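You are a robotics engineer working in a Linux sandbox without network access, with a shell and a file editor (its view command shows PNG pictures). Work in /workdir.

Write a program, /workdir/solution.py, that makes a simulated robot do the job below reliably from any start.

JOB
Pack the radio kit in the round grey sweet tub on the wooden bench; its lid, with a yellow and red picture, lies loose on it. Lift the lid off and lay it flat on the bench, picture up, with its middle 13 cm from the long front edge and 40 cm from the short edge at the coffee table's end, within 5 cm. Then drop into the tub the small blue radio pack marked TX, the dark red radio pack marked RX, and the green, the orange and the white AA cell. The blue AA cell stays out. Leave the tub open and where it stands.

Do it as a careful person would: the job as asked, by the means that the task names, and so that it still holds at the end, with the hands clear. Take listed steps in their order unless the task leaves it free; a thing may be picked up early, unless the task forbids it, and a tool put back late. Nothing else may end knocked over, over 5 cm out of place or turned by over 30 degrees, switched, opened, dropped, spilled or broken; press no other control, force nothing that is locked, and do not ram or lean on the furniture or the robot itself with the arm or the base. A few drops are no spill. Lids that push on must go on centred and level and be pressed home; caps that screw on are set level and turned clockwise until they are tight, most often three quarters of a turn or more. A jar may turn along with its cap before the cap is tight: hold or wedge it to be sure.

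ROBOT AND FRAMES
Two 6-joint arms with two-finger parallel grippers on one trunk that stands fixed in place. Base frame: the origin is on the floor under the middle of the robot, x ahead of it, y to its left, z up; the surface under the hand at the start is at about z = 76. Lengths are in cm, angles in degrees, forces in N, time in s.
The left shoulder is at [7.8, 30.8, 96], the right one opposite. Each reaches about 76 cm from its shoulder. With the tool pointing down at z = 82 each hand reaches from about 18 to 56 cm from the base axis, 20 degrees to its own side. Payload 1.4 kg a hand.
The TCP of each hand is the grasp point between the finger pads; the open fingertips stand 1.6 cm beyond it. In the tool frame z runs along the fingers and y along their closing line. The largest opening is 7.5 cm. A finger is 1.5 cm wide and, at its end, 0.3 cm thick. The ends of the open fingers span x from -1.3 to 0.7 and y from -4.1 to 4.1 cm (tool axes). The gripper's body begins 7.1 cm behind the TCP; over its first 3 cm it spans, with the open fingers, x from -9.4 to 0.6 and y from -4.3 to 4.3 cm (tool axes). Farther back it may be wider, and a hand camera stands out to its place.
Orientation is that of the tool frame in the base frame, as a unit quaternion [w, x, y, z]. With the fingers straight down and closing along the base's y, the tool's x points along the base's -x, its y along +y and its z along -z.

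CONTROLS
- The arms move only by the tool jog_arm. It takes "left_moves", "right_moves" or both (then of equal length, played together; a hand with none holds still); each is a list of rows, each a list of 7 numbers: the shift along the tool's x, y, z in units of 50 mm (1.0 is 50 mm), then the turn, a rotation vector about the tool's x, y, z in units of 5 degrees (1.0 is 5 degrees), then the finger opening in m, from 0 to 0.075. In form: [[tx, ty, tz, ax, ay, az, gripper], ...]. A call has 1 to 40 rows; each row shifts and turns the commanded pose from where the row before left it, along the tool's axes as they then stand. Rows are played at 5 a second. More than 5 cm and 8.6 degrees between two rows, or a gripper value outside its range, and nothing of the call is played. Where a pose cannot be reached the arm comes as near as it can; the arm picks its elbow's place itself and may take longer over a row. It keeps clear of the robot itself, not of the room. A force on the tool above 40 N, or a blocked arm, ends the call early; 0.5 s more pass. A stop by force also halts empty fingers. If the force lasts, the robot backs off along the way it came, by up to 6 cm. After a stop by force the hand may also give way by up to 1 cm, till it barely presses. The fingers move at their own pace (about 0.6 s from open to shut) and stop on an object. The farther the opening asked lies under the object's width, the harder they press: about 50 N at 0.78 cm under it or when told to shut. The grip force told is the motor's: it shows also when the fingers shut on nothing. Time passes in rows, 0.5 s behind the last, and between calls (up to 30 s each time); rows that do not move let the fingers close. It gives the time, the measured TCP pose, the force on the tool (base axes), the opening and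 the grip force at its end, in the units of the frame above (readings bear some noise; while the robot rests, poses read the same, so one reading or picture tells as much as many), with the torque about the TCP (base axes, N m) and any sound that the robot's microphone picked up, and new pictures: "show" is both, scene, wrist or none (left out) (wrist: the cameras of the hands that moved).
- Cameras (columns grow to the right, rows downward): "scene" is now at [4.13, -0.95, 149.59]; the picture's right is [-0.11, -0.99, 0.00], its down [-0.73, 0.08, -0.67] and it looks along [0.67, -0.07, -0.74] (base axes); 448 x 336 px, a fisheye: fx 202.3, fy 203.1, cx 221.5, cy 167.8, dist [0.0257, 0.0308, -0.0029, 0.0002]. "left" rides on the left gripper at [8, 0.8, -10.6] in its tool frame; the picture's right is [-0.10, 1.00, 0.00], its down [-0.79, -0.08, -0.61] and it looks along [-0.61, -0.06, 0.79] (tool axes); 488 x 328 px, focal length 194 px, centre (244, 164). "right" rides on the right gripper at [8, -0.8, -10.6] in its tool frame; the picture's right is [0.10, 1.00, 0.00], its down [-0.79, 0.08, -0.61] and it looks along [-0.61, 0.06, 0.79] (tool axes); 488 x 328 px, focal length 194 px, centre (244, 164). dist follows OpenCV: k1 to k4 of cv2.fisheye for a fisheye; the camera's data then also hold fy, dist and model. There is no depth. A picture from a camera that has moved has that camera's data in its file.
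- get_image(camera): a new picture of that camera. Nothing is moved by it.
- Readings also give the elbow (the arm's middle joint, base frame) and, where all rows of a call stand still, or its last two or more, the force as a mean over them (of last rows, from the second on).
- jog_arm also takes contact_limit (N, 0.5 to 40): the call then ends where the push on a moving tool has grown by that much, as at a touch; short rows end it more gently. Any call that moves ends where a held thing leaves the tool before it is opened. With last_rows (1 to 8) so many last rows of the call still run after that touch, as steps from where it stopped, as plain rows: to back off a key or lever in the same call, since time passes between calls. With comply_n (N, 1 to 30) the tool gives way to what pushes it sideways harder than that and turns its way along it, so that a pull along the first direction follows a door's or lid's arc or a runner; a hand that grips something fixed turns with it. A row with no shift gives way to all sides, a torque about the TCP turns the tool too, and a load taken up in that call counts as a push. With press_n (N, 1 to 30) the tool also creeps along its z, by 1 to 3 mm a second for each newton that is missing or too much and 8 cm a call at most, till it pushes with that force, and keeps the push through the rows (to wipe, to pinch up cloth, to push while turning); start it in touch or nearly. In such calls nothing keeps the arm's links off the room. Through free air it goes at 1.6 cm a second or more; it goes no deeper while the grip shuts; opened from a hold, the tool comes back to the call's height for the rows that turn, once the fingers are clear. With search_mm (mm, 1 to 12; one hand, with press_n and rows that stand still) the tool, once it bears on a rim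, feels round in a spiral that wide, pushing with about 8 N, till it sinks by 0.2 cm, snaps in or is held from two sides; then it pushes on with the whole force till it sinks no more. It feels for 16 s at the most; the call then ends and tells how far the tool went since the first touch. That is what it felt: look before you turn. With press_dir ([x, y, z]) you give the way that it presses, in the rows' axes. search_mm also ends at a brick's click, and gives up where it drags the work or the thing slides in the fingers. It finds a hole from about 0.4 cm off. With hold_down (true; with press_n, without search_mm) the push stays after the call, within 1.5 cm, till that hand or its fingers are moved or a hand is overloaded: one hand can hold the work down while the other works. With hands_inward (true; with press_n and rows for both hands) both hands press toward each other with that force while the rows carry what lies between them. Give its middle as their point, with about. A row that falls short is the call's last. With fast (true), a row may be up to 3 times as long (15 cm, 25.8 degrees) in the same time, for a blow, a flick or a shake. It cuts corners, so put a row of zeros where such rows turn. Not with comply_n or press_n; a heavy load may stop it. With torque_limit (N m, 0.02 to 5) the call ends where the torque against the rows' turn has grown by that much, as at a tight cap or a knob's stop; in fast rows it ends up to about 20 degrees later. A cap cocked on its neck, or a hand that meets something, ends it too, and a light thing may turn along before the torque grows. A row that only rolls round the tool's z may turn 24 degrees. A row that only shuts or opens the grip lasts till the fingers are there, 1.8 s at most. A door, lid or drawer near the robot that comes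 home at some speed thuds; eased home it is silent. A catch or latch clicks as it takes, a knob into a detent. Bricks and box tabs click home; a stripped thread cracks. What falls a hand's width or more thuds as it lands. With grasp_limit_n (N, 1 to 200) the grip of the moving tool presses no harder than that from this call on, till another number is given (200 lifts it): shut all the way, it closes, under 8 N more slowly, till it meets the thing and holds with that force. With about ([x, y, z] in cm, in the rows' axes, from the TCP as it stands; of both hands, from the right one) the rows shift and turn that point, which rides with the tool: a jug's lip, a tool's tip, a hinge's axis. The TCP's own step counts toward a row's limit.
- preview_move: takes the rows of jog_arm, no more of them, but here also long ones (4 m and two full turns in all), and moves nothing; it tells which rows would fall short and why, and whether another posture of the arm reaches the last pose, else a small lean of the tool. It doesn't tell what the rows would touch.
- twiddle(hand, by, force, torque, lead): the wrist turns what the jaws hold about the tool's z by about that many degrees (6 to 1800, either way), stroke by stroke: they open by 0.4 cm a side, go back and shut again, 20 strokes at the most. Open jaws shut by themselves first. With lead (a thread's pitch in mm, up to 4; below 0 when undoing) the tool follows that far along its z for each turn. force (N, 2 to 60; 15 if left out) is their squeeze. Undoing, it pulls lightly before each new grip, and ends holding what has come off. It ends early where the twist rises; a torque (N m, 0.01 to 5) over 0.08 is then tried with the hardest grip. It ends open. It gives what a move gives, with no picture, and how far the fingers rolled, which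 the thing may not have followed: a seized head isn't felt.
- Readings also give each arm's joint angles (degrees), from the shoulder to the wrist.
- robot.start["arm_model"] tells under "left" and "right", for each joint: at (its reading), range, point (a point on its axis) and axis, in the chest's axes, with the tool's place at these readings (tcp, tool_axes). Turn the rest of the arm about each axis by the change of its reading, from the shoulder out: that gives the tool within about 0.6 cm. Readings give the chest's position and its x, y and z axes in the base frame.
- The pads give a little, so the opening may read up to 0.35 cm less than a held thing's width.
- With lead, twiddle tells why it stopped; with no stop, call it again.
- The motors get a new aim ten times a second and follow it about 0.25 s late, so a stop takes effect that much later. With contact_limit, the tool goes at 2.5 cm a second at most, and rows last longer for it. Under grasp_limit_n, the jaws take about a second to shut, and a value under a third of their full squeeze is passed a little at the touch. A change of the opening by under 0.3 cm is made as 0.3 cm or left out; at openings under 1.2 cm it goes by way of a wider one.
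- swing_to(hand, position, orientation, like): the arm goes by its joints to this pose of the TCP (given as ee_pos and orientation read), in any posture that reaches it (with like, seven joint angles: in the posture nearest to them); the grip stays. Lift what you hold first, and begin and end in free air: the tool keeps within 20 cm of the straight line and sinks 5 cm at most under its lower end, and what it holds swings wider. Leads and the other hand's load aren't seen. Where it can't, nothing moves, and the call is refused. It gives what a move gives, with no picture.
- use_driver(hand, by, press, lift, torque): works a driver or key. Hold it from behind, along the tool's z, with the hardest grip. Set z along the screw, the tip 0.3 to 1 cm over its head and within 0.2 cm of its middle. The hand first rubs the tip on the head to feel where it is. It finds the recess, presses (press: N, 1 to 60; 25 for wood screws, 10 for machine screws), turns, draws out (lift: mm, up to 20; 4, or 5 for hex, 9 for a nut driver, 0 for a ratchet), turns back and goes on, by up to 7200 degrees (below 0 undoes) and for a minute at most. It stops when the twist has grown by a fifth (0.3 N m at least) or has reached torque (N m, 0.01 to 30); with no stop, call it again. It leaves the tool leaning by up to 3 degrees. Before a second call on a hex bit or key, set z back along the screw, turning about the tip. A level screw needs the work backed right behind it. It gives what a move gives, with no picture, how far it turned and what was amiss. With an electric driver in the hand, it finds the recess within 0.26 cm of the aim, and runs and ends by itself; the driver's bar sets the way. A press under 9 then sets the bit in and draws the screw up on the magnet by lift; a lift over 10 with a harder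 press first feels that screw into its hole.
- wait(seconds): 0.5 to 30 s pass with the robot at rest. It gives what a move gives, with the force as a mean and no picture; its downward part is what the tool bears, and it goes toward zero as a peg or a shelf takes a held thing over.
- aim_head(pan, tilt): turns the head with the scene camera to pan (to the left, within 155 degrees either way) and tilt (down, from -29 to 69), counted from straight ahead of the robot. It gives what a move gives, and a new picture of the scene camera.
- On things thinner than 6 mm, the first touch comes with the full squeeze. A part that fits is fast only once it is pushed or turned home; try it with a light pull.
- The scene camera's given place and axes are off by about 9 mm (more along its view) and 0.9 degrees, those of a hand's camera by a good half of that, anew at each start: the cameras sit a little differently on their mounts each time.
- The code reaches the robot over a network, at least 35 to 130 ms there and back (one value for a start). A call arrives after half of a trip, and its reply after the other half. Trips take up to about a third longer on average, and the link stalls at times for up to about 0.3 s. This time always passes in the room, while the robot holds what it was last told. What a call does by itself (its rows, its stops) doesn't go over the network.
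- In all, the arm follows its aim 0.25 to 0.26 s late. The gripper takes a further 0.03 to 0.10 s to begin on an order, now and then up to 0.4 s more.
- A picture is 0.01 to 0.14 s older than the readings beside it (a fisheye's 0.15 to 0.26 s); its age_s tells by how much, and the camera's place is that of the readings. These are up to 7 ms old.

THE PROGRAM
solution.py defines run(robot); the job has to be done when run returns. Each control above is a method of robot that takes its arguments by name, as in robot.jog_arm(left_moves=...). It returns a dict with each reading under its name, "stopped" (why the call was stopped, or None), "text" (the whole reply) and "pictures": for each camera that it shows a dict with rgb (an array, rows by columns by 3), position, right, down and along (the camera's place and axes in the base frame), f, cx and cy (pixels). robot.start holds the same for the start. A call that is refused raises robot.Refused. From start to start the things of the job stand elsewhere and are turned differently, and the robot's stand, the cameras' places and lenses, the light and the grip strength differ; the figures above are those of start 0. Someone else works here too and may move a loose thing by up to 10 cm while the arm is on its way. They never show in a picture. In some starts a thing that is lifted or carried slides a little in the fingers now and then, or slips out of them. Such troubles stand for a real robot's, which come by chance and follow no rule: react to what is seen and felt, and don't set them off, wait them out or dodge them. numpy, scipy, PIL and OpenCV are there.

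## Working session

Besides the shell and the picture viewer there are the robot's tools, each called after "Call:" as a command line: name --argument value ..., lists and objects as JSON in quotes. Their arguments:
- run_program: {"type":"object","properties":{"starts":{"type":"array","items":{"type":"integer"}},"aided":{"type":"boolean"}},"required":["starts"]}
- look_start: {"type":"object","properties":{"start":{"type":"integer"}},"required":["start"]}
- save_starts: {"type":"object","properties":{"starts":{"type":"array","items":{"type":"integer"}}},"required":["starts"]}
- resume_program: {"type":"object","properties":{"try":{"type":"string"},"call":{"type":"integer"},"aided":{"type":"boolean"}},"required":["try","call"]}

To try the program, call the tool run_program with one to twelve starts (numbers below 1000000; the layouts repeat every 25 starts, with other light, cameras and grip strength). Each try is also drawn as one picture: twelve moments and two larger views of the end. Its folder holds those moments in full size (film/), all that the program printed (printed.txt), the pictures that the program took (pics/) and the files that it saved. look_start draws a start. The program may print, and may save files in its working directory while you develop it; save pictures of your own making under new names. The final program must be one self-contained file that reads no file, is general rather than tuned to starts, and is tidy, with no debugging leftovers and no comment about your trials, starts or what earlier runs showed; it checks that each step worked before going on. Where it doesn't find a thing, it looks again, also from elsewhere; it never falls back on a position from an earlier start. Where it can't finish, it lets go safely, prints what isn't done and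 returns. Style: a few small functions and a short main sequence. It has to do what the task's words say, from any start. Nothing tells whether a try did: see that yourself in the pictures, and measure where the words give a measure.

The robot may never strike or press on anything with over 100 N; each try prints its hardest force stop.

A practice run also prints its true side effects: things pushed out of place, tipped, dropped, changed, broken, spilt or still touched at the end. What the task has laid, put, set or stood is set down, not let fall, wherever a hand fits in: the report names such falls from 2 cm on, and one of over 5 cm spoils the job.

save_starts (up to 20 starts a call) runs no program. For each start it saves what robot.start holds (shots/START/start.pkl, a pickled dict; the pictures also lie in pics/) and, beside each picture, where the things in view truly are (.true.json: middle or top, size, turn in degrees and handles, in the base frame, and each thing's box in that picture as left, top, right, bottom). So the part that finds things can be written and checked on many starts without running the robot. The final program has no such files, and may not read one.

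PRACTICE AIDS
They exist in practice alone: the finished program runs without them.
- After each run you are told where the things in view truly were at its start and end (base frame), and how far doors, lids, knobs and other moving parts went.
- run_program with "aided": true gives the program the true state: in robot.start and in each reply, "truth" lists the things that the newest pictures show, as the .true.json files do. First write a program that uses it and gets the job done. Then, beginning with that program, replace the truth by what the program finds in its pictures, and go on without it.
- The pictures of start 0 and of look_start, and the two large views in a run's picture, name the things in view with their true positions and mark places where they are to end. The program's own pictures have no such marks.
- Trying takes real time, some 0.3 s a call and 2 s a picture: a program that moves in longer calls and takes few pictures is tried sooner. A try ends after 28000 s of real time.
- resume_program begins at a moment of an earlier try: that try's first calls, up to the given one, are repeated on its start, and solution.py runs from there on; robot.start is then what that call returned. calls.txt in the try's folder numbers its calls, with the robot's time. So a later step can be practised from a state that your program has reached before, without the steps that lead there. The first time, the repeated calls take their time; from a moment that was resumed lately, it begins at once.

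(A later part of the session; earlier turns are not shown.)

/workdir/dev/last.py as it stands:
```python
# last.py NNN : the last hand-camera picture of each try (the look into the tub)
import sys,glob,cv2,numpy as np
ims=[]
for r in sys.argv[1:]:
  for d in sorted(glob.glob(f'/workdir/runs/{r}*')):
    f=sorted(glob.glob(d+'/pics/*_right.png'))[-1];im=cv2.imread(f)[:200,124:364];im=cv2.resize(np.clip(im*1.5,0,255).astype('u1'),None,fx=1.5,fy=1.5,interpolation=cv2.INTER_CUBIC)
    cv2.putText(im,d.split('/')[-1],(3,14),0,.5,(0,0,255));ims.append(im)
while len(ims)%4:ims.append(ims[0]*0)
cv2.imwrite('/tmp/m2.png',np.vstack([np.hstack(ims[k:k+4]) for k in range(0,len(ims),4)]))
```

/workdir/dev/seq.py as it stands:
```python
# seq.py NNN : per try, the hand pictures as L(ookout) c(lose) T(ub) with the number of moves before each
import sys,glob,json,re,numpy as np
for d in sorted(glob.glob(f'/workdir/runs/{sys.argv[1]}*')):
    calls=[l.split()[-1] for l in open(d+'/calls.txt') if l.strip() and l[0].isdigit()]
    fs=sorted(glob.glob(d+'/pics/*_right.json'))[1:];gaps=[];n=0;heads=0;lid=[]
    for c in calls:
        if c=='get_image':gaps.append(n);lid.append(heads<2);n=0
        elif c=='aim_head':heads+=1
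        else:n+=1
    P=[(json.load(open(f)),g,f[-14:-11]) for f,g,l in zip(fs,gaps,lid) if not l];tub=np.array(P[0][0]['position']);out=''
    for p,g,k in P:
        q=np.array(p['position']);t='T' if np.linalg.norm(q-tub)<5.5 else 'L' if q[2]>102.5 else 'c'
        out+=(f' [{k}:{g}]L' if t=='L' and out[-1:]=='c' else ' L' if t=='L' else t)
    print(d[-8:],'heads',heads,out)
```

View /tmp/m2.png

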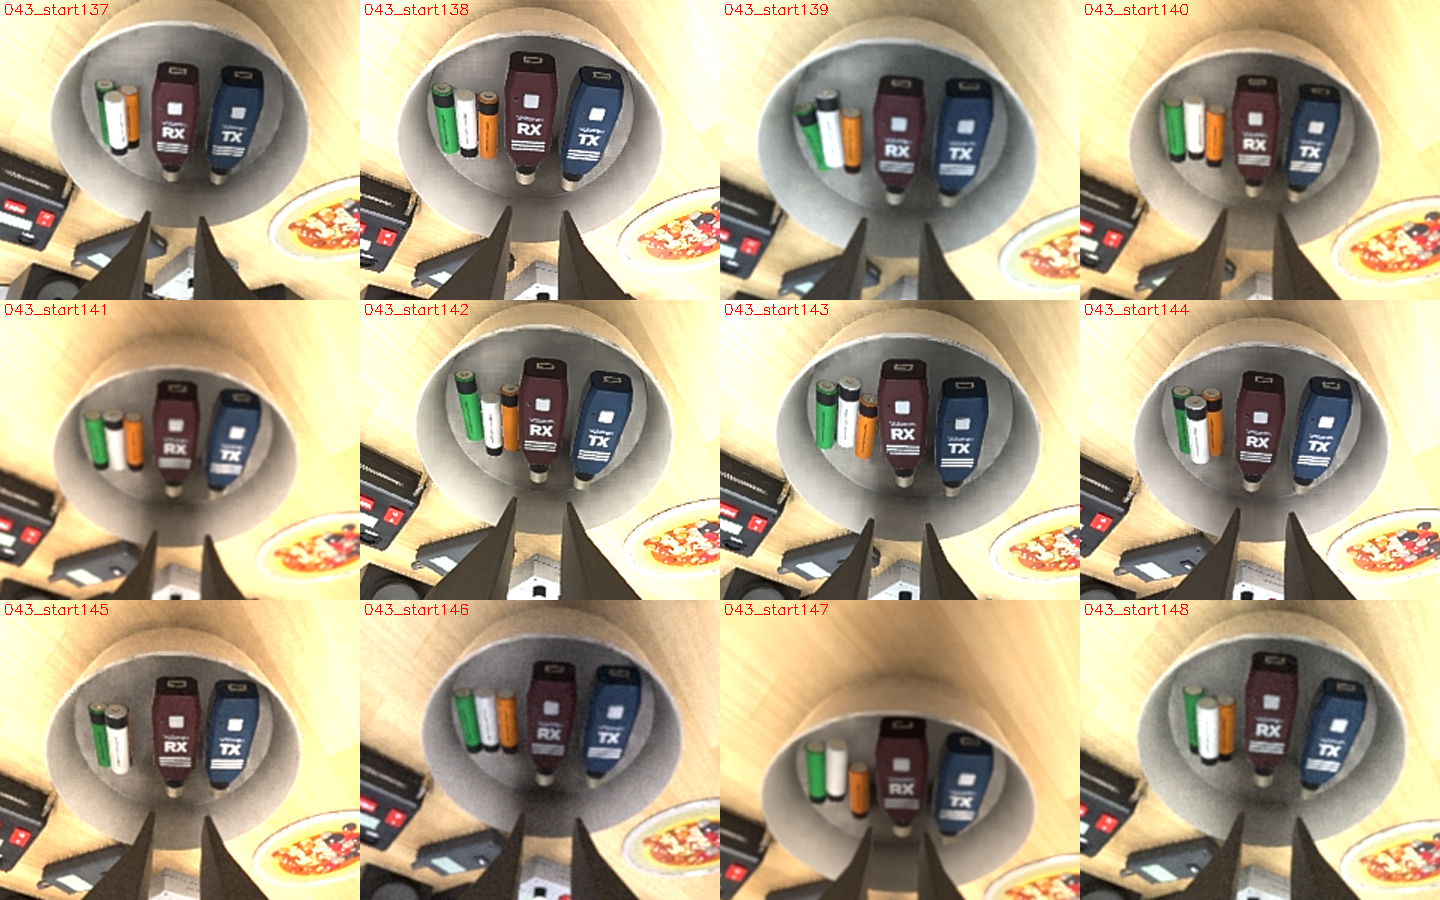

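Call:
run_program --starts '[149,150,151,152,153,154,155,156,157,158,159,160]'

```text
start 149: the program ran to its end; ended at 229 s after 162 calls; force stops 0; side effects: none; picture: runs/044_start149/film.png
truly, at the start (base frame, cm): sweet tub lid middle [40.7, 4.0, 81.3], turned -90.0 degrees; green AA cell middle [39.2, -32.2, 76.7], turned 109.0 degrees; sweet tub middle [43.0, 5.0, 78.5], turned -90.0 degrees; orange AA cell middle [36.7, -23.0, 76.7], turned 94.0 degrees; white AA cell middle [29.5, -26.8, 76.7], turned 175.0 degrees; radio receiver middle [43.5, -12.0, 77.3], turned -90.0 degrees; radio transmitter middle [31.5, -12.0, 77.3], turned -90.0 degrees; radio transmitter power button middle [28.4, -12.0, 78.7], slid to -0.0 (shut 0.0, open 0.2); copy button middle [57.4, -17.1, 79.9], slid to -0.0 (shut 0.0, open 0.2); backup drive power switch middle [59.6, -14.2, 80.0], turned to -12.0 degrees (shut -12.0, open 12.0); card backup drive middle [59.5, -17.5, 77.8], turned -101.0 degrees; red memory card middle [61.3, -17.9, 79.5], turned -101.0 degrees; erase button middle [59.4, -7.3, 80.5], slid to -0.0 (shut 0.0, open 0.2); cell test button middle [62.0, -31.4, 78.5], slid to -0.0 (shut 0.0, open 0.2); stop button middle [59.0, -4.7, 80.5], slid to -0.0 (shut 0.0, open 0.2); recorder power switch middle [58.3, 0.6, 80.6], turned to -12.0 degrees (shut -12.0, open 12.0)
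truly, at the end (base frame, cm): sweet tub lid middle [40.0, 28.9, 76.2], turned -90.0 degrees; test bench top [63.5, -5.0, 76.0], turned -90.0 degrees; green AA cell middle [46.0, -0.1, 77.1], turned 134.0 degrees; sweet tub middle [43.0, 5.0, 78.5], turned -90.0 degrees; orange AA cell middle [44.7, 1.4, 77.1], turned 132.0 degrees; white AA cell middle [45.4, 0.7, 78.0], turned 133.0 degrees; radio receiver middle [43.3, 4.6, 77.7], turned -49.0 degrees; radio transmitter middle [39.7, 7.1, 77.7], turned -44.0 degrees; blue AA cell middle [58.0, -45.8, 76.7], turned -55.0 degrees; clear adapter pack middle [61.5, -57.5, 76.8], turned -99.0 degrees; cell test button middle [62.0, -31.4, 78.5], slid to -0.0 (shut 0.0, open 0.2); sponge middle [61.5, -69.0, 77.6]; cell tester middle [63.5, -29.5, 77.6], turned -80.0 degrees
truly, parts that move: radio transmitter power button slides from 0 (shut) to 2 (open) mm: -0 at the start, -0 to -0 on the way, -0 at the end; copy button slides from 0 (shut) to 2 (open) mm: -0 at the start, -0 to -0 on the way, -0 at the end; backup drive power switch turns from -12 (shut) to 12 (open) degrees: -12 at the start, -12 to -12 on the way, -12 at the end; erase button slides from 0 (shut) to 2 (open) mm: -0 at the start, -0 to -0 on the way, -0 at the end; cell test button slides from 0 (shut) to 2 (open) mm: -0 at the start, -0 to -0 on the way, -0 at the end; stop button slides from 0 (shut) to 2 (open) mm: -0 at the start, -0 to -0 on the way, -0 at the end; recorder power switch turns from -12 (shut) to 12 (open) degrees: -12 at the start, -12 to -12 on the way, -12 at the end; record button slides from 0 (shut) to 2 (open) mm: -0 at the start, -0 to -0 on the way, -0 at the end
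The kit is packed and the lid lies at its place.

start 150: the program ran to its end; ended at 229 s after 162 calls; force stops 0; side effects: none; picture: runs/044_start150/film.png
truly, at the start (base frame, cm): sweet tub lid middle [40.7, 4.0, 81.3], turned -90.0 degrees; green AA cell middle [32.1, -17.9, 76.7], turned 62.0 degrees; sweet tub middle [43.0, 5.0, 78.5], turned -90.0 degrees; orange AA cell middle [44.5, -24.5, 76.7], turned -150.0 degrees; white AA cell middle [32.5, -26.4, 76.7], turned 111.0 degrees; radio receiver middle [43.5, -12.0, 77.3], turned -90.0 degrees; radio transmitter middle [31.5, -12.0, 77.3], turned -90.0 degrees; radio transmitter power button middle [28.4, -12.0, 78.7], slid to -0.0 (shut 0.0, open 0.2); copy button middle [57.4, -17.1, 79.9], slid to -0.0 (shut 0.0, open 0.2); cable test button middle [58.6, 42.0, 80.5], slid to -0.0 (shut 0.0, open 0.2); backup drive power switch middle [59.6, -14.2, 80.0], turned to -12.0 degrees (shut -12.0, open 12.0); erase button middle [59.4, -7.3, 80.5], slid to -0.0 (shut 0.0, open 0.2); stop button middle [59.0, -4.7, 80.5], slid to -0.0 (shut 0.0, open 0.2); card backup drive middle [59.5, -17.5, 77.8], turned -101.0 degrees; record button middle [58.6, -2.1, 80.5], slid to -0.0 (shut 0.0, open 0.2); red memory card middle [61.3, -17.9, 79.5], turned -101.0 degrees
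truly, at the end (base frame, cm): sweet tub lid middle [40.3, 28.8, 76.2], turned -90.0 degrees; test bench top [63.5, -5.0, 76.0], turned -90.0 degrees; sweet tub middle [43.0, 5.0, 78.5], turned -90.0 degrees; radio receiver middle [41.9, 3.5, 77.7], turned -44.0 degrees; radio transmitter middle [39.7, 7.2, 77.7], turned -44.0 degrees; blue AA cell middle [58.0, -45.8, 76.7], turned -55.0 degrees; clear adapter pack middle [61.5, -57.5, 76.8], turned -99.0 degrees; cell test button middle [62.0, -31.4, 78.5], slid to -0.0 (shut 0.0, open 0.2); sponge middle [61.5, -69.0, 77.6]; cell tester middle [63.5, -29.5, 77.6], turned -80.0 degrees
truly, parts that move: radio transmitter power button slides from 0 (shut) to 2 (open) mm: -0 at the start, -0 to -0 on the way, -0 at the end; copy button slides from 0 (shut) to 2 (open) mm: -0 at the start, -0 to -0 on the way, -0 at the end; cable test button slides from 0 (shut) to 2 (open) mm: -0 at the start, -0 to -0 on the way, -0 at the end; backup drive power switch turns from -12 (shut) to 12 (open) degrees: -12 at the start, -12 to -12 on the way, -12 at the end; erase button slides from 0 (shut) to 2 (open) mm: -0 at the start, -0 to -0 on the way, -0 at the end; stop button slides from 0 (shut) to 2 (open) mm: -0 at the start, -0 to -0 on the way, -0 at the end; record button slides from 0 (shut) to 2 (open) mm: -0 at the start, -0 to -0 on the way, -0 at the end; recorder power switch turns from -12 (shut) to 12 (open) degrees: -12 at the start, -12 to -12 on the way, -12 at the end
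The kit is packed and the lid lies at its place.

start 151: the program ran to its end; ended at 236 s after 153 calls; force stops 0; side effects: none; picture: runs/044_start151/film.png
truly, at the start (base frame, cm): sweet tub lid middle [40.7, 4.0, 81.3], turned -90.0 degrees; green AA cell middle [30.3, -16.4, 76.7], turned -76.0 degrees; sweet tub middle [43.0, 5.0, 78.5], turned -90.0 degrees; orange AA cell middle [52.8, -33.9, 76.7], turned -158.0 degrees; white AA cell middle [43.9, -24.9, 76.7], turned 34.0 degrees; radio receiver middle [43.5, -12.0, 77.3], turned -90.0 degrees; radio transmitter middle [31.5, -12.0, 77.3], turned -90.0 degrees; radio transmitter power button middle [28.4, -12.0, 78.7], slid to -0.0 (shut 0.0, open 0.2); copy button middle [57.4, -17.1, 79.9], slid to -0.0 (shut 0.0, open 0.2); cable test button middle [58.6, 42.0, 80.5], slid to -0.0 (shut 0.0, open 0.2); backup drive power switch middle [59.6, -14.2, 80.0], turned to -12.0 degrees (shut -12.0, open 12.0); erase button middle [59.4, -7.3, 80.5], slid to -0.0 (shut 0.0, open 0.2); card backup drive middle [59.5, -17.5, 77.8], turned -101.0 degrees; stop button middle [59.0, -4.7, 80.5], slid to -0.0 (shut 0.0, open 0.2); red memory card middle [61.3, -17.9, 79.5], turned -101.0 degrees; record button middle [58.6, -2.1, 80.5], slid to -0.0 (shut 0.0, open 0.2)
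truly, at the end (base frame, cm): sweet tub lid middle [40.5, 29.6, 76.2], turned -90.0 degrees; test bench top [63.5, -5.0, 76.0], turned -90.0 degrees; sweet tub middle [43.0, 5.0, 78.5], turned -90.0 degrees; radio receiver middle [42.4, 4.0, 77.7], turned -41.0 degrees; radio transmitter middle [39.5, 7.0, 77.7], turned -38.0 degrees; blue AA cell middle [58.0, -45.8, 76.7], turned -55.0 degrees; clear adapter pack middle [61.5, -57.5, 76.8], turned -99.0 degrees; cell test button middle [62.0, -31.4, 78.5], slid to -0.0 (shut 0.0, open 0.2); sponge middle [61.5, -69.0, 77.6]; cell tester middle [63.5, -29.5, 77.6], turned -80.0 degrees
truly, parts that move: radio transmitter power button slides from 0 (shut) to 2 (open) mm: -0 at the start, -0 to -0 on the way, -0 at the end; copy button slides from 0 (shut) to 2 (open) mm: -0 at the start, -0 to -0 on the way, -0 at the end; cable test button slides from 0 (shut) to 2 (open) mm: -0 at the start, -0 to -0 on the way, -0 at the end; backup drive power switch turns from -12 (shut) to 12 (open) degrees: -12 at the start, -12 to -12 on the way, -12 at the end; erase button slides from 0 (shut) to 2 (open) mm: -0 at the start, -0 to -0 on the way, -0 at the end; stop button slides from 0 (shut) to 2 (open) mm: -0 at the start, -0 to -0 on the way, -0 at the end; record button slides from 0 (shut) to 2 (open) mm: -0 at the start, -0 to -0 on the way, -0 at the end; recorder power switch turns from -12 (shut) to 12 (open) degrees: -12 at the start, -12 to -12 on the way, -12 at the end
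The kit is packed and the lid lies at its place.

start 152: the program ran to its end; ended at 226 s after 153 calls; force stops 0; side effects: none; picture: runs/044_start152/film.png
truly, at the start (base frame, cm): sweet tub lid middle [45.7, 4.0, 81.3], turned -90.0 degrees; green AA cell middle [37.8, -23.3, 76.7], turned -129.0 degrees; sweet tub middle [48.0, 5.0, 78.5], turned -90.0 degrees; orange AA cell middle [51.2, -31.1, 76.7], turned -92.0 degrees; white AA cell middle [36.6, -30.2, 76.7], turned -176.0 degrees; radio receiver middle [48.5, -12.0, 77.3], turned -90.0 degrees; radio transmitter middle [36.5, -12.0, 77.3], turned -90.0 degrees; cable test button middle [63.6, 42.0, 80.5], slid to -0.0 (shut 0.0, open 0.2); backup drive power switch middle [64.6, -14.2, 80.0], turned to -12.0 degrees (shut -12.0, open 12.0); tone generator power switch middle [63.4, 26.7, 80.4], turned to -12.0 degrees (shut -12.0, open 12.0); erase button middle [64.4, -7.3, 80.5], slid to -0.0 (shut 0.0, open 0.2); cable tester power switch middle [64.9, 53.1, 80.6], turned to -12.0 degrees (shut -12.0, open 12.0); card backup drive middle [64.5, -17.5, 77.8], turned -101.0 degrees; stop button middle [64.0, -4.7, 80.5], slid to -0.0 (shut 0.0, open 0.2); record button middle [63.6, -2.1, 80.5], slid to -0.0 (shut 0.0, open 0.2); red memory card middle [66.3, -17.9, 79.5], turned -101.0 degrees
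truly, at the end (base frame, cm): sweet tub lid middle [44.0, 30.4, 76.2], turned -92.0 degrees; test bench top [68.5, -5.0, 76.0], turned -90.0 degrees; sweet tub middle [48.0, 5.0, 78.5], turned -90.0 degrees; radio receiver middle [48.3, 4.3, 77.7], turned -53.0 degrees; radio transmitter middle [45.9, 7.8, 77.7], turned -50.0 degrees; blue AA cell middle [63.0, -45.8, 76.7], turned -55.0 degrees; clear adapter pack middle [66.5, -57.5, 76.8], turned -99.0 degrees
truly, parts that move: cable test button slides from 0 (shut) to 2 (open) mm: -0 at the start, -0 to -0 on the way, -0 at the end; backup drive power switch turns from -12 (shut) to 12 (open) degrees: -12 at the start, -12 to -12 on the way, -12 at the end; tone generator power switch turns from -12 (shut) to 12 (open) degrees: -12 at the start, -12 to -12 on the way, -12 at the end; erase button slides from 0 (shut) to 2 (open) mm: -0 at the start, -0 to -0 on the way, -0 at the end; cable tester power switch turns from -12 (shut) to 12 (open) degrees: -12 at the start, -12 to -12 on the way, -12 at the end; stop button slides from 0 (shut) to 2 (open) mm: -0 at the start, -0 to -0 on the way, -0 at the end; record button slides from 0 (shut) to 2 (open) mm: -0 at the start, -0 to -0 on the way, -0 at the end; recorder power switch turns from -12 (shut) to 12 (open) degrees: -12 at the start, -12 to -12 on the way, -12 at the end
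The kit is packed and the lid lies at its place.

start 153: the program ran to its end; ended at 250 s after 166 calls; force stops 0; side effects: none; picture: runs/044_start153/film.png
truly, at the start (base frame, cm): sweet tub lid middle [45.7, -1.0, 81.3], turned -90.0 degrees; green AA cell middle [43.2, -36.1, 76.7], turned -16.0 degrees; sweet tub middle [48.0, 0.0, 78.5], turned -90.0 degrees; orange AA cell middle [55.3, -28.8, 76.7], turned -64.0 degrees; white AA cell middle [55.9, -19.8, 76.7], turned 17.0 degrees; radio receiver middle [48.5, -17.0, 77.3], turned -90.0 degrees; radio transmitter middle [36.5, -17.0, 77.3], turned -90.0 degrees; backup drive power switch middle [64.6, -19.2, 80.0], turned to -12.0 degrees (shut -12.0, open 12.0); erase button middle [64.4, -12.3, 80.5], slid to -0.0 (shut 0.0, open 0.2); card backup drive middle [64.5, -22.5, 77.8], turned -101.0 degrees; stop button middle [64.0, -9.7, 80.5], slid to -0.0 (shut 0.0, open 0.2); red memory card middle [66.3, -22.9, 79.5], turned -101.0 degrees; record button middle [63.6, -7.1, 80.5], slid to -0.0 (shut 0.0, open 0.2); cable test button middle [63.6, 37.0, 80.5], slid to -0.0 (shut 0.0, open 0.2); recorder power switch middle [63.3, -4.4, 80.6], turned to -12.0 degrees (shut -12.0, open 12.0); cable tester power switch middle [64.9, 48.1, 80.6], turned to -12.0 degrees (shut -12.0, open 12.0)
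truly, at the end (base frame, cm): sweet tub lid middle [45.1, 25.0, 76.2], turned -91.0 degrees; sweet tub middle [48.0, 0.0, 78.5], turned -90.0 degrees; white AA cell middle [50.8, -5.0, 78.4], turned 128.0 degrees; radio receiver middle [48.7, -0.6, 77.7], turned -54.0 degrees; radio transmitter middle [45.6, 2.6, 77.7], turned -54.0 degrees; blue AA cell middle [63.0, -50.8, 76.7], turned -55.0 degrees; cell test button middle [67.0, -36.4, 78.5], slid to -0.0 (shut 0.0, open 0.2); clear adapter pack middle [66.5, -62.5, 76.8], turned -99.0 degrees
truly, parts that move: backup drive power switch turns from -12 (shut) to 12 (open) degrees: -12 at the start, -12 to -12 on the way, -12 at the end; erase button slides from 0 (shut) to 2 (open) mm: -0 at the start, -0 to -0 on the way, -0 at the end; stop button slides from 0 (shut) to 2 (open) mm: -0 at the start, -0 to -0 on the way, -0 at the end; record button slides from 0 (shut) to 2 (open) mm: -0 at the start, -0 to -0 on the way, -0 at the end; cable test button slides from 0 (shut) to 2 (open) mm: -0 at the start, -0 to -0 on the way, -0 at the end; recorder power switch turns from -12 (shut) to 12 (open) degrees: -12 at the start, -12 to -12 on the way, -12 at the end; cable tester power switch turns from -12 (shut) to 12 (open) degrees: -12 at the start, -12 to -12 on the way, -12 at the end; copy button slides from 0 (shut) to 2 (open) mm: -0 at the start, -0 to -0 on the way, -0 at the end
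The kit is packed and the lid lies at its place.

start 154: the program ran to its end; ended at 229 s after 160 calls; force stops 0; side effects: none; picture: runs/044_start154/film.png
truly, at the start (base frame, cm): sweet tub lid middle [45.7, 4.0, 81.3], turned -90.0 degrees; green AA cell middle [40.5, -31.6, 76.7], turned 40.0 degrees; sweet tub middle [48.0, 5.0, 78.5], turned -90.0 degrees; orange AA cell middle [40.0, -23.2, 76.7], turned 155.0 degrees; radio receiver middle [48.5, -12.0, 77.3], turned -90.0 degrees; radio transmitter middle [36.5, -12.0, 77.3], turned -90.0 degrees; cable test button middle [63.6, 42.0, 80.5], slid to -0.0 (shut 0.0, open 0.2); copy button middle [62.4, -17.1, 79.9], slid to -0.0 (shut 0.0, open 0.2); backup drive power switch middle [64.6, -14.2, 80.0], turned to -12.0 degrees (shut -12.0, open 12.0); cable tester power switch middle [64.9, 53.1, 80.6], turned to -12.0 degrees (shut -12.0, open 12.0); tone generator power switch middle [63.4, 26.7, 80.4], turned to -12.0 degrees (shut -12.0, open 12.0); erase button middle [64.4, -7.3, 80.5], slid to -0.0 (shut 0.0, open 0.2); card backup drive middle [64.5, -17.5, 77.8], turned -101.0 degrees; stop button middle [64.0, -4.7, 80.5], slid to -0.0 (shut 0.0, open 0.2); red memory card middle [66.3, -17.9, 79.5], turned -101.0 degrees; record button middle [63.6, -2.1, 80.5], slid to -0.0 (shut 0.0, open 0.2)
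truly, at the end (base frame, cm): sweet tub lid middle [45.1, 31.3, 76.2], turned -91.0 degrees; test bench top [68.5, -5.0, 76.0], turned -90.0 degrees; sweet tub middle [48.0, 5.0, 78.5], turned -90.0 degrees; radio receiver middle [47.4, 4.3, 77.7], turned -42.0 degrees; radio transmitter middle [44.7, 7.3, 77.7], turned -44.0 degrees; blue AA cell middle [63.0, -45.8, 76.7], turned -55.0 degrees; clear adapter pack middle [66.5, -57.5, 76.8], turned -99.0 degrees
truly, parts that move: cable test button slides from 0 (shut) to 2 (open) mm: -0 at the start, -0 to -0 on the way, -0 at the end; copy button slides from 0 (shut) to 2 (open) mm: -0 at the start, -0 to -0 on the way, -0 at the end; backup drive power switch turns from -12 (shut) to 12 (open) degrees: -12 at the start, -12 to -12 on the way, -12 at the end; cable tester power switch turns from -12 (shut) to 12 (open) degrees: -12 at the start, -12 to -12 on the way, -12 at the end; tone generator power switch turns from -12 (shut) to 12 (open) degrees: -12 at the start, -12 to -12 on the way, -12 at the end; erase button slides from 0 (shut) to 2 (open) mm: -0 at the start, -0 to -0 on the way, -0 at the end; stop button slides from 0 (shut) to 2 (open) mm: -0 at the start, -0 to -0 on the way, -0 at the end; record button slides from 0 (shut) to 2 (open) mm: -0 at the start, -0 to -0 on the way, -0 at the end
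The kit is packed and the lid lies at its place.

start 155: the program ran to its end; ended at 235 s after 154 calls; force stops 0; side effects: none; picture: runs/044_start155/film.png
truly, at the start (base frame, cm): sweet tub lid middle [40.7, 4.0, 81.3], turned -90.0 degrees; green AA cell middle [28.9, -32.8, 76.7], turned 15.0 degrees; sweet tub middle [43.0, 5.0, 78.5], turned -90.0 degrees; orange AA cell middle [45.1, -32.8, 76.7], turned -142.0 degrees; white AA cell middle [36.5, -30.1, 76.7], turned -21.0 degrees; radio receiver middle [43.5, -12.0, 77.3], turned -90.0 degrees; radio transmitter middle [31.5, -12.0, 77.3], turned -90.0 degrees; radio transmitter power button middle [28.4, -12.0, 78.7], slid to -0.0 (shut 0.0, open 0.2); copy button middle [57.4, -17.1, 79.9], slid to -0.0 (shut 0.0, open 0.2); backup drive power switch middle [59.6, -14.2, 80.0], turned to -12.0 degrees (shut -12.0, open 12.0); card backup drive middle [59.5, -17.5, 77.8], turned -101.0 degrees; red memory card middle [61.3, -17.9, 79.5], turned -101.0 degrees; erase button middle [59.4, -7.3, 80.5], slid to -0.0 (shut 0.0, open 0.2); recorder power switch middle [58.3, 0.6, 80.6], turned to -12.0 degrees (shut -12.0, open 12.0); stop button middle [59.0, -4.7, 80.5], slid to -0.0 (shut 0.0, open 0.2); record button middle [58.6, -2.1, 80.5], slid to -0.0 (shut 0.0, open 0.2)
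truly, at the end (base frame, cm): sweet tub lid middle [40.1, 29.6, 76.2], turned -91.0 degrees; test bench top [63.5, -5.0, 76.0], turned -90.0 degrees; green AA cell middle [46.2, 0.4, 77.1], turned 139.0 degrees; sweet tub middle [43.0, 5.0, 78.5], turned -90.0 degrees; orange AA cell middle [45.1, 2.1, 77.1], turned -41.0 degrees; white AA cell middle [45.7, 1.3, 78.0], turned -41.0 degrees; radio receiver middle [42.9, 4.2, 77.7], turned -42.0 degrees; radio transmitter middle [39.8, 7.0, 77.7], turned -44.0 degrees; blue AA cell middle [58.0, -45.8, 76.7], turned -55.0 degrees; clear adapter pack middle [61.5, -57.5, 76.8], turned -99.0 degrees; cell test button middle [62.0, -31.4, 78.5], slid to -0.0 (shut 0.0, open 0.2); sponge middle [61.5, -69.0, 77.6]; cell tester middle [63.5, -29.5, 77.6], turned -80.0 degrees
truly, parts that move: radio transmitter power button slides from 0 (shut) to 2 (open) mm: -0 at the start, -0 to -0 on the way, -0 at the end; copy button slides from 0 (shut) to 2 (open) mm: -0 at the start, -0 to -0 on the way, -0 at the end; backup drive power switch turns from -12 (shut) to 12 (open) degrees: -12 at the start, -12 to -12 on the way, -12 at the end; erase button slides from 0 (shut) to 2 (open) mm: -0 at the start, -0 to -0 on the way, -0 at the end; recorder power switch turns from -12 (shut) to 12 (open) degrees: -12 at the start, -12 to -12 on the way, -12 at the end; stop button slides from 0 (shut) to 2 (open) mm: -0 at the start, -0 to -0 on the way, -0 at the end; record button slides from 0 (shut) to 2 (open) mm: -0 at the start, -0 to -0 on the way, -0 at the end; radio receiver power button slides from 0 (shut) to 2 (open) mm: -0 at the start, -0 to -0 on the way, -0 at the end
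The kit is packed and the lid lies at its place.

start 156: the program ran to its end; ended at 246 s after 172 calls; force stops 0; side effects: none; picture: runs/044_start156/film.png
truly, at the start (base frame, cm): sweet tub lid middle [45.7, 4.0, 81.3], turned -90.0 degrees; green AA cell middle [42.7, -20.4, 76.7], turned -27.0 degrees; sweet tub middle [48.0, 5.0, 78.5], turned -90.0 degrees; orange AA cell middle [57.0, -28.6, 76.7], turned 77.0 degrees; white AA cell middle [46.5, -27.5, 76.7], turned -173.0 degrees; radio receiver middle [48.5, -12.0, 77.3], turned -90.0 degrees; radio transmitter middle [36.5, -12.0, 77.3], turned -90.0 degrees; cable test button middle [63.6, 42.0, 80.5], slid to -0.0 (shut 0.0, open 0.2); backup drive power switch middle [64.6, -14.2, 80.0], turned to -12.0 degrees (shut -12.0, open 12.0); card backup drive middle [64.5, -17.5, 77.8], turned -101.0 degrees; red memory card middle [66.3, -17.9, 79.5], turned -101.0 degrees; cable tester power switch middle [64.9, 53.1, 80.6], turned to -12.0 degrees (shut -12.0, open 12.0); tone generator power switch middle [63.4, 26.7, 80.4], turned to -12.0 degrees (shut -12.0, open 12.0); erase button middle [64.4, -7.3, 80.5], slid to -0.0 (shut 0.0, open 0.2); stop button middle [64.0, -4.7, 80.5], slid to -0.0 (shut 0.0, open 0.2); cable tester middle [67.2, 47.0, 78.2], turned -97.0 degrees
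truly, at the end (base frame, cm): sweet tub lid middle [45.5, 30.2, 76.2], turned -91.0 degrees; sweet tub middle [48.0, 5.0, 78.5], turned -90.0 degrees; orange AA cell middle [48.5, 0.9, 77.1], turned 134.0 degrees; radio receiver middle [47.6, 4.4, 77.7], turned -47.0 degrees; radio transmitter middle [44.6, 7.1, 77.7], turned -42.0 degrees; blue AA cell middle [63.0, -45.8, 76.7], turned -55.0 degrees; clear adapter pack middle [66.5, -57.5, 76.8], turned -99.0 degrees
truly, parts that move: cable test button slides from 0 (shut) to 2 (open) mm: -0 at the start, -0 to -0 on the way, -0 at the end; backup drive power switch turns from -12 (shut) to 12 (open) degrees: -12 at the start, -12 to -12 on the way, -12 at the end; cable tester power switch turns from -12 (shut) to 12 (open) degrees: -12 at the start, -12 to -12 on the way, -12 at the end; tone generator power switch turns from -12 (shut) to 12 (open) degrees: -12 at the start, -12 to -12 on the way, -12 at the end; erase button slides from 0 (shut) to 2 (open) mm: -0 at the start, -0 to -0 on the way, -0 at the end; stop button slides from 0 (shut) to 2 (open) mm: -0 at the start, -0 to -0 on the way, -0 at the end; record button slides from 0 (shut) to 2 (open) mm: -0 at the start, -0 to -0 on the way, -0 at the end; copy button slides from 0 (shut) to 2 (open) mm: -0 at the start, -0 to -0 on the way, -0 at the end
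The kit is packed and the lid lies at its place.

start 157: the program ran to its end; ended at 218 s after 151 calls; force stops 0; side effects: none; picture: runs/044_start157/film.png
truly, at the start (base frame, cm): sweet tub lid middle [40.7, 4.0, 81.3], turned -90.0 degrees; test bench top [63.5, -5.0, 76.0], turned -90.0 degrees; green AA cell middle [28.6, -18.1, 76.7], turned -37.0 degrees; sweet tub middle [43.0, 5.0, 78.5], turned -90.0 degrees; orange AA cell middle [43.2, -24.9, 76.7], turned 134.0 degrees; white AA cell middle [37.5, -33.3, 76.7], turned 106.0 degrees; radio receiver middle [43.5, -12.0, 77.3], turned -90.0 degrees; radio transmitter middle [31.5, -12.0, 77.3], turned -90.0 degrees; radio transmitter power button middle [28.4, -12.0, 78.7], slid to -0.0 (shut 0.0, open 0.2); cable test button middle [58.6, 42.0, 80.5], slid to -0.0 (shut 0.0, open 0.2); tone generator power switch middle [58.4, 26.7, 80.4], turned to -12.0 degrees (shut -12.0, open 12.0); backup drive power switch middle [59.6, -14.2, 80.0], turned to -12.0 degrees (shut -12.0, open 12.0); erase button middle [59.4, -7.3, 80.5], slid to -0.0 (shut 0.0, open 0.2); card backup drive middle [59.5, -17.5, 77.8], turned -101.0 degrees; cable tester middle [62.2, 47.0, 78.2], turned -97.0 degrees; stop button middle [59.0, -4.7, 80.5], slid to -0.0 (shut 0.0, open 0.2)
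truly, at the end (base frame, cm): sweet tub lid middle [40.3, 30.4, 76.2], turned -88.0 degrees; test bench top [63.5, -5.0, 76.0], turned -90.0 degrees; sweet tub middle [43.0, 5.0, 78.5], turned -90.0 degrees; radio receiver middle [42.7, 4.6, 77.7], turned -49.0 degrees; radio transmitter middle [40.1, 7.9, 77.7], turned -49.0 degrees; blue AA cell middle [58.0, -45.8, 76.7], turned -55.0 degrees; clear adapter pack middle [61.5, -57.5, 76.8], turned -99.0 degrees; cell test button middle [62.0, -31.4, 78.5], slid to -0.0 (shut 0.0, open 0.2); sponge middle [61.5, -69.0, 77.6]; cell tester middle [63.5, -29.5, 77.6], turned -80.0 degrees
truly, parts that move: radio transmitter power button slides from 0 (shut) to 2 (open) mm: -0 at the start, -0 to -0 on the way, -0 at the end; cable test button slides from 0 (shut) to 2 (open) mm: -0 at the start, -0 to -0 on the way, -0 at the end; tone generator power switch turns from -12 (shut) to 12 (open) degrees: -12 at the start, -12 to -12 on the way, -12 at the end; backup drive power switch turns from -12 (shut) to 12 (open) degrees: -12 at the start, -12 to -12 on the way, -12 at the end; erase button slides from 0 (shut) to 2 (open) mm: -0 at the start, -0 to -0 on the way, -0 at the end; stop button slides from 0 (shut) to 2 (open) mm: -0 at the start, -0 to -0 on the way, -0 at the end; record button slides from 0 (shut) to 2 (open) mm: -0 at the start, -0 to -0 on the way, -0 at the end; recorder power switch turns from -12 (shut) to 12 (open) degrees: -12 at the start, -12 to -12 on the way, -12 at the end
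The kit is packed and the lid lies at its place.

start 158: the program ran to its end; ended at 220 s after 155 calls; force stops 0; side effects: none; picture: runs/044_start158/film.png
truly, at the start (base frame, cm): sweet tub lid middle [45.7, -1.0, 81.3], turned -90.0 degrees; green AA cell middle [37.0, -31.4, 76.7], turned -124.0 degrees; sweet tub middle [48.0, 0.0, 78.5], turned -90.0 degrees; orange AA cell middle [49.3, -32.2, 76.7], turned 155.0 degrees; white AA cell middle [44.1, -38.5, 76.7], turned 66.0 degrees; radio receiver middle [48.5, -17.0, 77.3], turned -90.0 degrees; radio transmitter middle [36.5, -17.0, 77.3], turned -90.0 degrees; copy button middle [62.4, -22.1, 79.9], slid to -0.0 (shut 0.0, open 0.2); cable test button middle [63.6, 37.0, 80.5], slid to -0.0 (shut 0.0, open 0.2); backup drive power switch middle [64.6, -19.2, 80.0], turned to -12.0 degrees (shut -12.0, open 12.0); card backup drive middle [64.5, -22.5, 77.8], turned -101.0 degrees; cable tester power switch middle [64.9, 48.1, 80.6], turned to -12.0 degrees (shut -12.0, open 12.0); erase button middle [64.4, -12.3, 80.5], slid to -0.0 (shut 0.0, open 0.2); red memory card middle [66.3, -22.9, 79.5], turned -101.0 degrees; stop button middle [64.0, -9.7, 80.5], slid to -0.0 (shut 0.0, open 0.2); record button middle [63.6, -7.1, 80.5], slid to -0.0 (shut 0.0, open 0.2)
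truly, at the end (base frame, cm): sweet tub lid middle [45.6, 24.6, 76.2], turned -89.0 degrees; sweet tub middle [48.0, 0.0, 78.5], turned -90.0 degrees; radio receiver middle [47.8, -0.8, 77.7], turned -55.0 degrees; radio transmitter middle [45.5, 2.6, 77.7], turned -55.0 degrees; blue AA cell middle [63.0, -50.8, 76.7], turned -55.0 degrees; cell test button middle [67.0, -36.4, 78.5], slid to -0.0 (shut 0.0, open 0.2); clear adapter pack middle [66.5, -62.5, 76.8], turned -99.0 degrees
truly, parts that move: copy button slides from 0 (shut) to 2 (open) mm: -0 at the start, -0 to -0 on the way, -0 at the end; cable test button slides from 0 (shut) to 2 (open) mm: -0 at the start, -0 to -0 on the way, -0 at the end; backup drive power switch turns from -12 (shut) to 12 (open) degrees: -12 at the start, -12 to -12 on the way, -12 at the end; cable tester power switch turns from -12 (shut) to 12 (open) degrees: -12 at the start, -12 to -12 on the way, -12 at the end; erase button slides from 0 (shut) to 2 (open) mm: -0 at the start, -0 to -0 on the way, -0 at the end; stop button slides from 0 (shut) to 2 (open) mm: -0 at the start, -0 to -0 on the way, -0 at the end; record button slides from 0 (shut) to 2 (open) mm: -0 at the start, -0 to -0 on the way, -0 at the end; recorder power switch turns from -12 (shut) to 12 (open) degrees: -12 at the start, -12 to -12 on the way, -12 at the end
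The kit is packed and the lid lies at its place.

start 159: the program ran to its end; ended at 239 s after 170 calls; force stops 0; side effects: none; picture: runs/044_start159/film.png
truly, at the start (base frame, cm): sweet tub lid middle [45.7, 4.0, 81.3], turned -90.0 degrees; green AA cell middle [49.7, -26.8, 76.7], turned -121.0 degrees; sweet tub middle [48.0, 5.0, 78.5], turned -90.0 degrees; orange AA cell middle [43.0, -23.6, 76.7], turned 57.0 degrees; white AA cell middle [34.9, -17.1, 76.7], turned 75.0 degrees; radio receiver middle [48.5, -12.0, 77.3], turned -90.0 degrees; radio transmitter middle [36.5, -12.0, 77.3], turned -90.0 degrees; backup drive power switch middle [64.6, -14.2, 80.0], turned to -12.0 degrees (shut -12.0, open 12.0); cable test button middle [63.6, 42.0, 80.5], slid to -0.0 (shut 0.0, open 0.2); card backup drive middle [64.5, -17.5, 77.8], turned -101.0 degrees; red memory card middle [66.3, -17.9, 79.5], turned -101.0 degrees; stop button middle [64.0, -4.7, 80.5], slid to -0.0 (shut 0.0, open 0.2); tone generator power switch middle [63.4, 26.7, 80.4], turned to -12.0 degrees (shut -12.0, open 12.0); cell tester middle [68.5, -29.5, 77.6], turned -80.0 degrees; cable tester middle [67.2, 47.0, 78.2], turned -97.0 degrees
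truly, at the end (base frame, cm): sweet tub lid middle [44.9, 30.3, 76.2], turned -91.0 degrees; sweet tub middle [48.0, 5.0, 78.5], turned -90.0 degrees; radio receiver middle [48.1, 4.3, 77.7], turned -47.0 degrees; radio transmitter middle [45.4, 7.5, 77.7], turned -49.0 degrees; blue AA cell middle [63.0, -45.8, 76.7], turned -55.0 degrees; clear adapter pack middle [66.5, -57.5, 76.8], turned -99.0 degrees
truly, parts that move: backup drive power switch turns from -12 (shut) to 12 (open) degrees: -12 at the start, -12 to -12 on the way, -12 at the end; cable test button slides from 0 (shut) to 2 (open) mm: -0 at the start, -0 to -0 on the way, -0 at the end; stop button slides from 0 (shut) to 2 (open) mm: -0 at the start, -0 to -0 on the way, -0 at the end; tone generator power switch turns from -12 (shut) to 12 (open) degrees: -12 at the start, -12 to -12 on the way, -12 at the end; erase button slides from 0 (shut) to 2 (open) mm: -0 at the start, -0 to -0 on the way, -0 at the end; copy button slides from 0 (shut) to 2 (open) mm: -0 at the start, -0 to -0 on the way, -0 at the end; radio transmitter power button slides from 0 (shut) to 2 (open) mm: -0 at the start, -0 to -0 on the way, -0 at the end; pitch knob turns from 0 (shut) to 270 (open) degrees: 135 at the start, 135 to 135 on the way, 135 at the end
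The kit is packed and the lid lies at its place.

start 160: the program ran to its end; ended at 225 s after 149 calls; force stops 0; side effects: none; picture: runs/044_start160/film.png
truly, at the start (base frame, cm): sweet tub lid middle [40.7, -1.0, 81.3], turned -90.0 degrees; green AA cell middle [29.6, -25.3, 76.7], turned 98.0 degrees; sweet tub middle [43.0, 0.0, 78.5], turned -90.0 degrees; orange AA cell middle [50.7, -33.1, 76.7], turned 98.0 degrees; white AA cell middle [31.7, -33.3, 76.7], turned -114.0 degrees; radio receiver middle [43.5, -17.0, 77.3], turned -90.0 degrees; radio transmitter middle [31.5, -17.0, 77.3], turned -90.0 degrees; cable test button middle [58.6, 37.0, 80.5], slid to -0.0 (shut 0.0, open 0.2); copy button middle [57.4, -22.1, 79.9], slid to -0.0 (shut 0.0, open 0.2); cable tester power switch middle [59.9, 48.1, 80.6], turned to -12.0 degrees (shut -12.0, open 12.0); tone generator power switch middle [58.4, 21.7, 80.4], turned to -12.0 degrees (shut -12.0, open 12.0); backup drive power switch middle [59.6, -19.2, 80.0], turned to -12.0 degrees (shut -12.0, open 12.0); cable tester middle [62.2, 42.0, 78.2], turned -97.0 degrees; card backup drive middle [59.5, -22.5, 77.8], turned -101.0 degrees; red memory card middle [61.3, -22.9, 79.5], turned -101.0 degrees; erase button middle [59.4, -12.3, 80.5], slid to -0.0 (shut 0.0, open 0.2)
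truly, at the end (base frame, cm): sweet tub lid middle [41.0, 24.5, 76.2], turned -90.0 degrees; sweet tub middle [42.6, 0.2, 78.5], turned -90.0 degrees; orange AA cell middle [43.5, -3.2, 77.1], turned 128.0 degrees; radio receiver middle [41.7, -0.5, 77.7], turned -49.0 degrees; radio transmitter middle [39.4, 2.7, 77.7], turned -45.0 degrees; blue AA cell middle [58.0, -50.8, 76.7], turned -55.0 degrees; cell test button middle [62.0, -36.4, 78.5], slid to -0.0 (shut 0.0, open 0.2); clear adapter pack middle [61.5, -62.5, 76.8], turned -99.0 degrees; cell tester middle [63.5, -34.5, 77.6], turned -80.0 degrees; copy button middle [57.4, -22.1, 79.9], slid to -0.0 (shut 0.0, open 0.2); card backup drive middle [59.5, -22.5, 77.8], turned -101.0 degrees; red memory card middle [61.3, -22.9, 79.5], turned -101.0 degrees
truly, parts that move: cable test button slides from 0 (shut) to 2 (open) mm: -0 at the start, -0 to -0 on the way, -0 at the end; copy button slides from 0 (shut) to 2 (open) mm: -0 at the start, -0 to -0 on the way, -0 at the end; cable tester power switch turns from -12 (shut) to 12 (open) degrees: -12 at the start, -12 to -12 on the way, -12 at the end; tone generator power switch turns from -12 (shut) to 12 (open) degrees: -12 at the start, -12 to -12 on the way, -12 at the end; backup drive power switch turns from -12 (shut) to 12 (open) degrees: -12 at the start, -12 to -12 on the way, -12 at the end; erase button slides from 0 (shut) to 2 (open) mm: -0 at the start, -0 to -0 on the way, -0 at the end; stop button slides from 0 (shut) to 2 (open) mm: -0 at the start, -0 to -0 on the way, -0 at the end; record button slides from 0 (shut) to 2 (open) mm: -0 at the start, -0 to -0 on the way, -0 at the end
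The kit is packed and the lid lies at its place.
```

```bash
cd /workdir && cmp solution.py dev/prog_v9.py && echo same; cd dev && python last.py 044; python seq.py 044; python led.py 044
```

```text
same
start149 heads 3 T LcccTT Lccc [085:3]LcccTT LcccTT LcccTT LcccTT
start150 heads 3 T LcccTT LcccTT LcccTT Lccc [137:2]LcccTT LcccTT
start151 heads 3 T LcccTT LcccTT LcccTT LcccTT LcccTT
start152 heads 3 T LcccTT LcccTT LcccTT LcccTT LcccTT
start153 heads 3 T LcccTT L LcccTT LcccTT LcccTT L LcccTT
start154 heads 3 T LcccTT L LcccTT Lccc [114:2]LcccTT LcccTT LcccTT
start155 heads 3 T LcccTT LcccTT LcccTT LcccTT LcccTT
start156 heads 3 T LcccTT LcccTT L LcccTT LcccTT Lcccc [178:1]LcccTT
start157 heads 3 T LcccTT LcccTT LcccTT LcccTT LcccTT
start158 heads 3 T LcccTT L LcccTT LcccTT LcccTT LcccTT
start159 heads 3 T LcccTT LcccTT LcccTT Lccc [145:8]LcccTT LcccTT
start160 heads 3 T LcccTT LcccTT LcccTT LcccTT LcccTT
```

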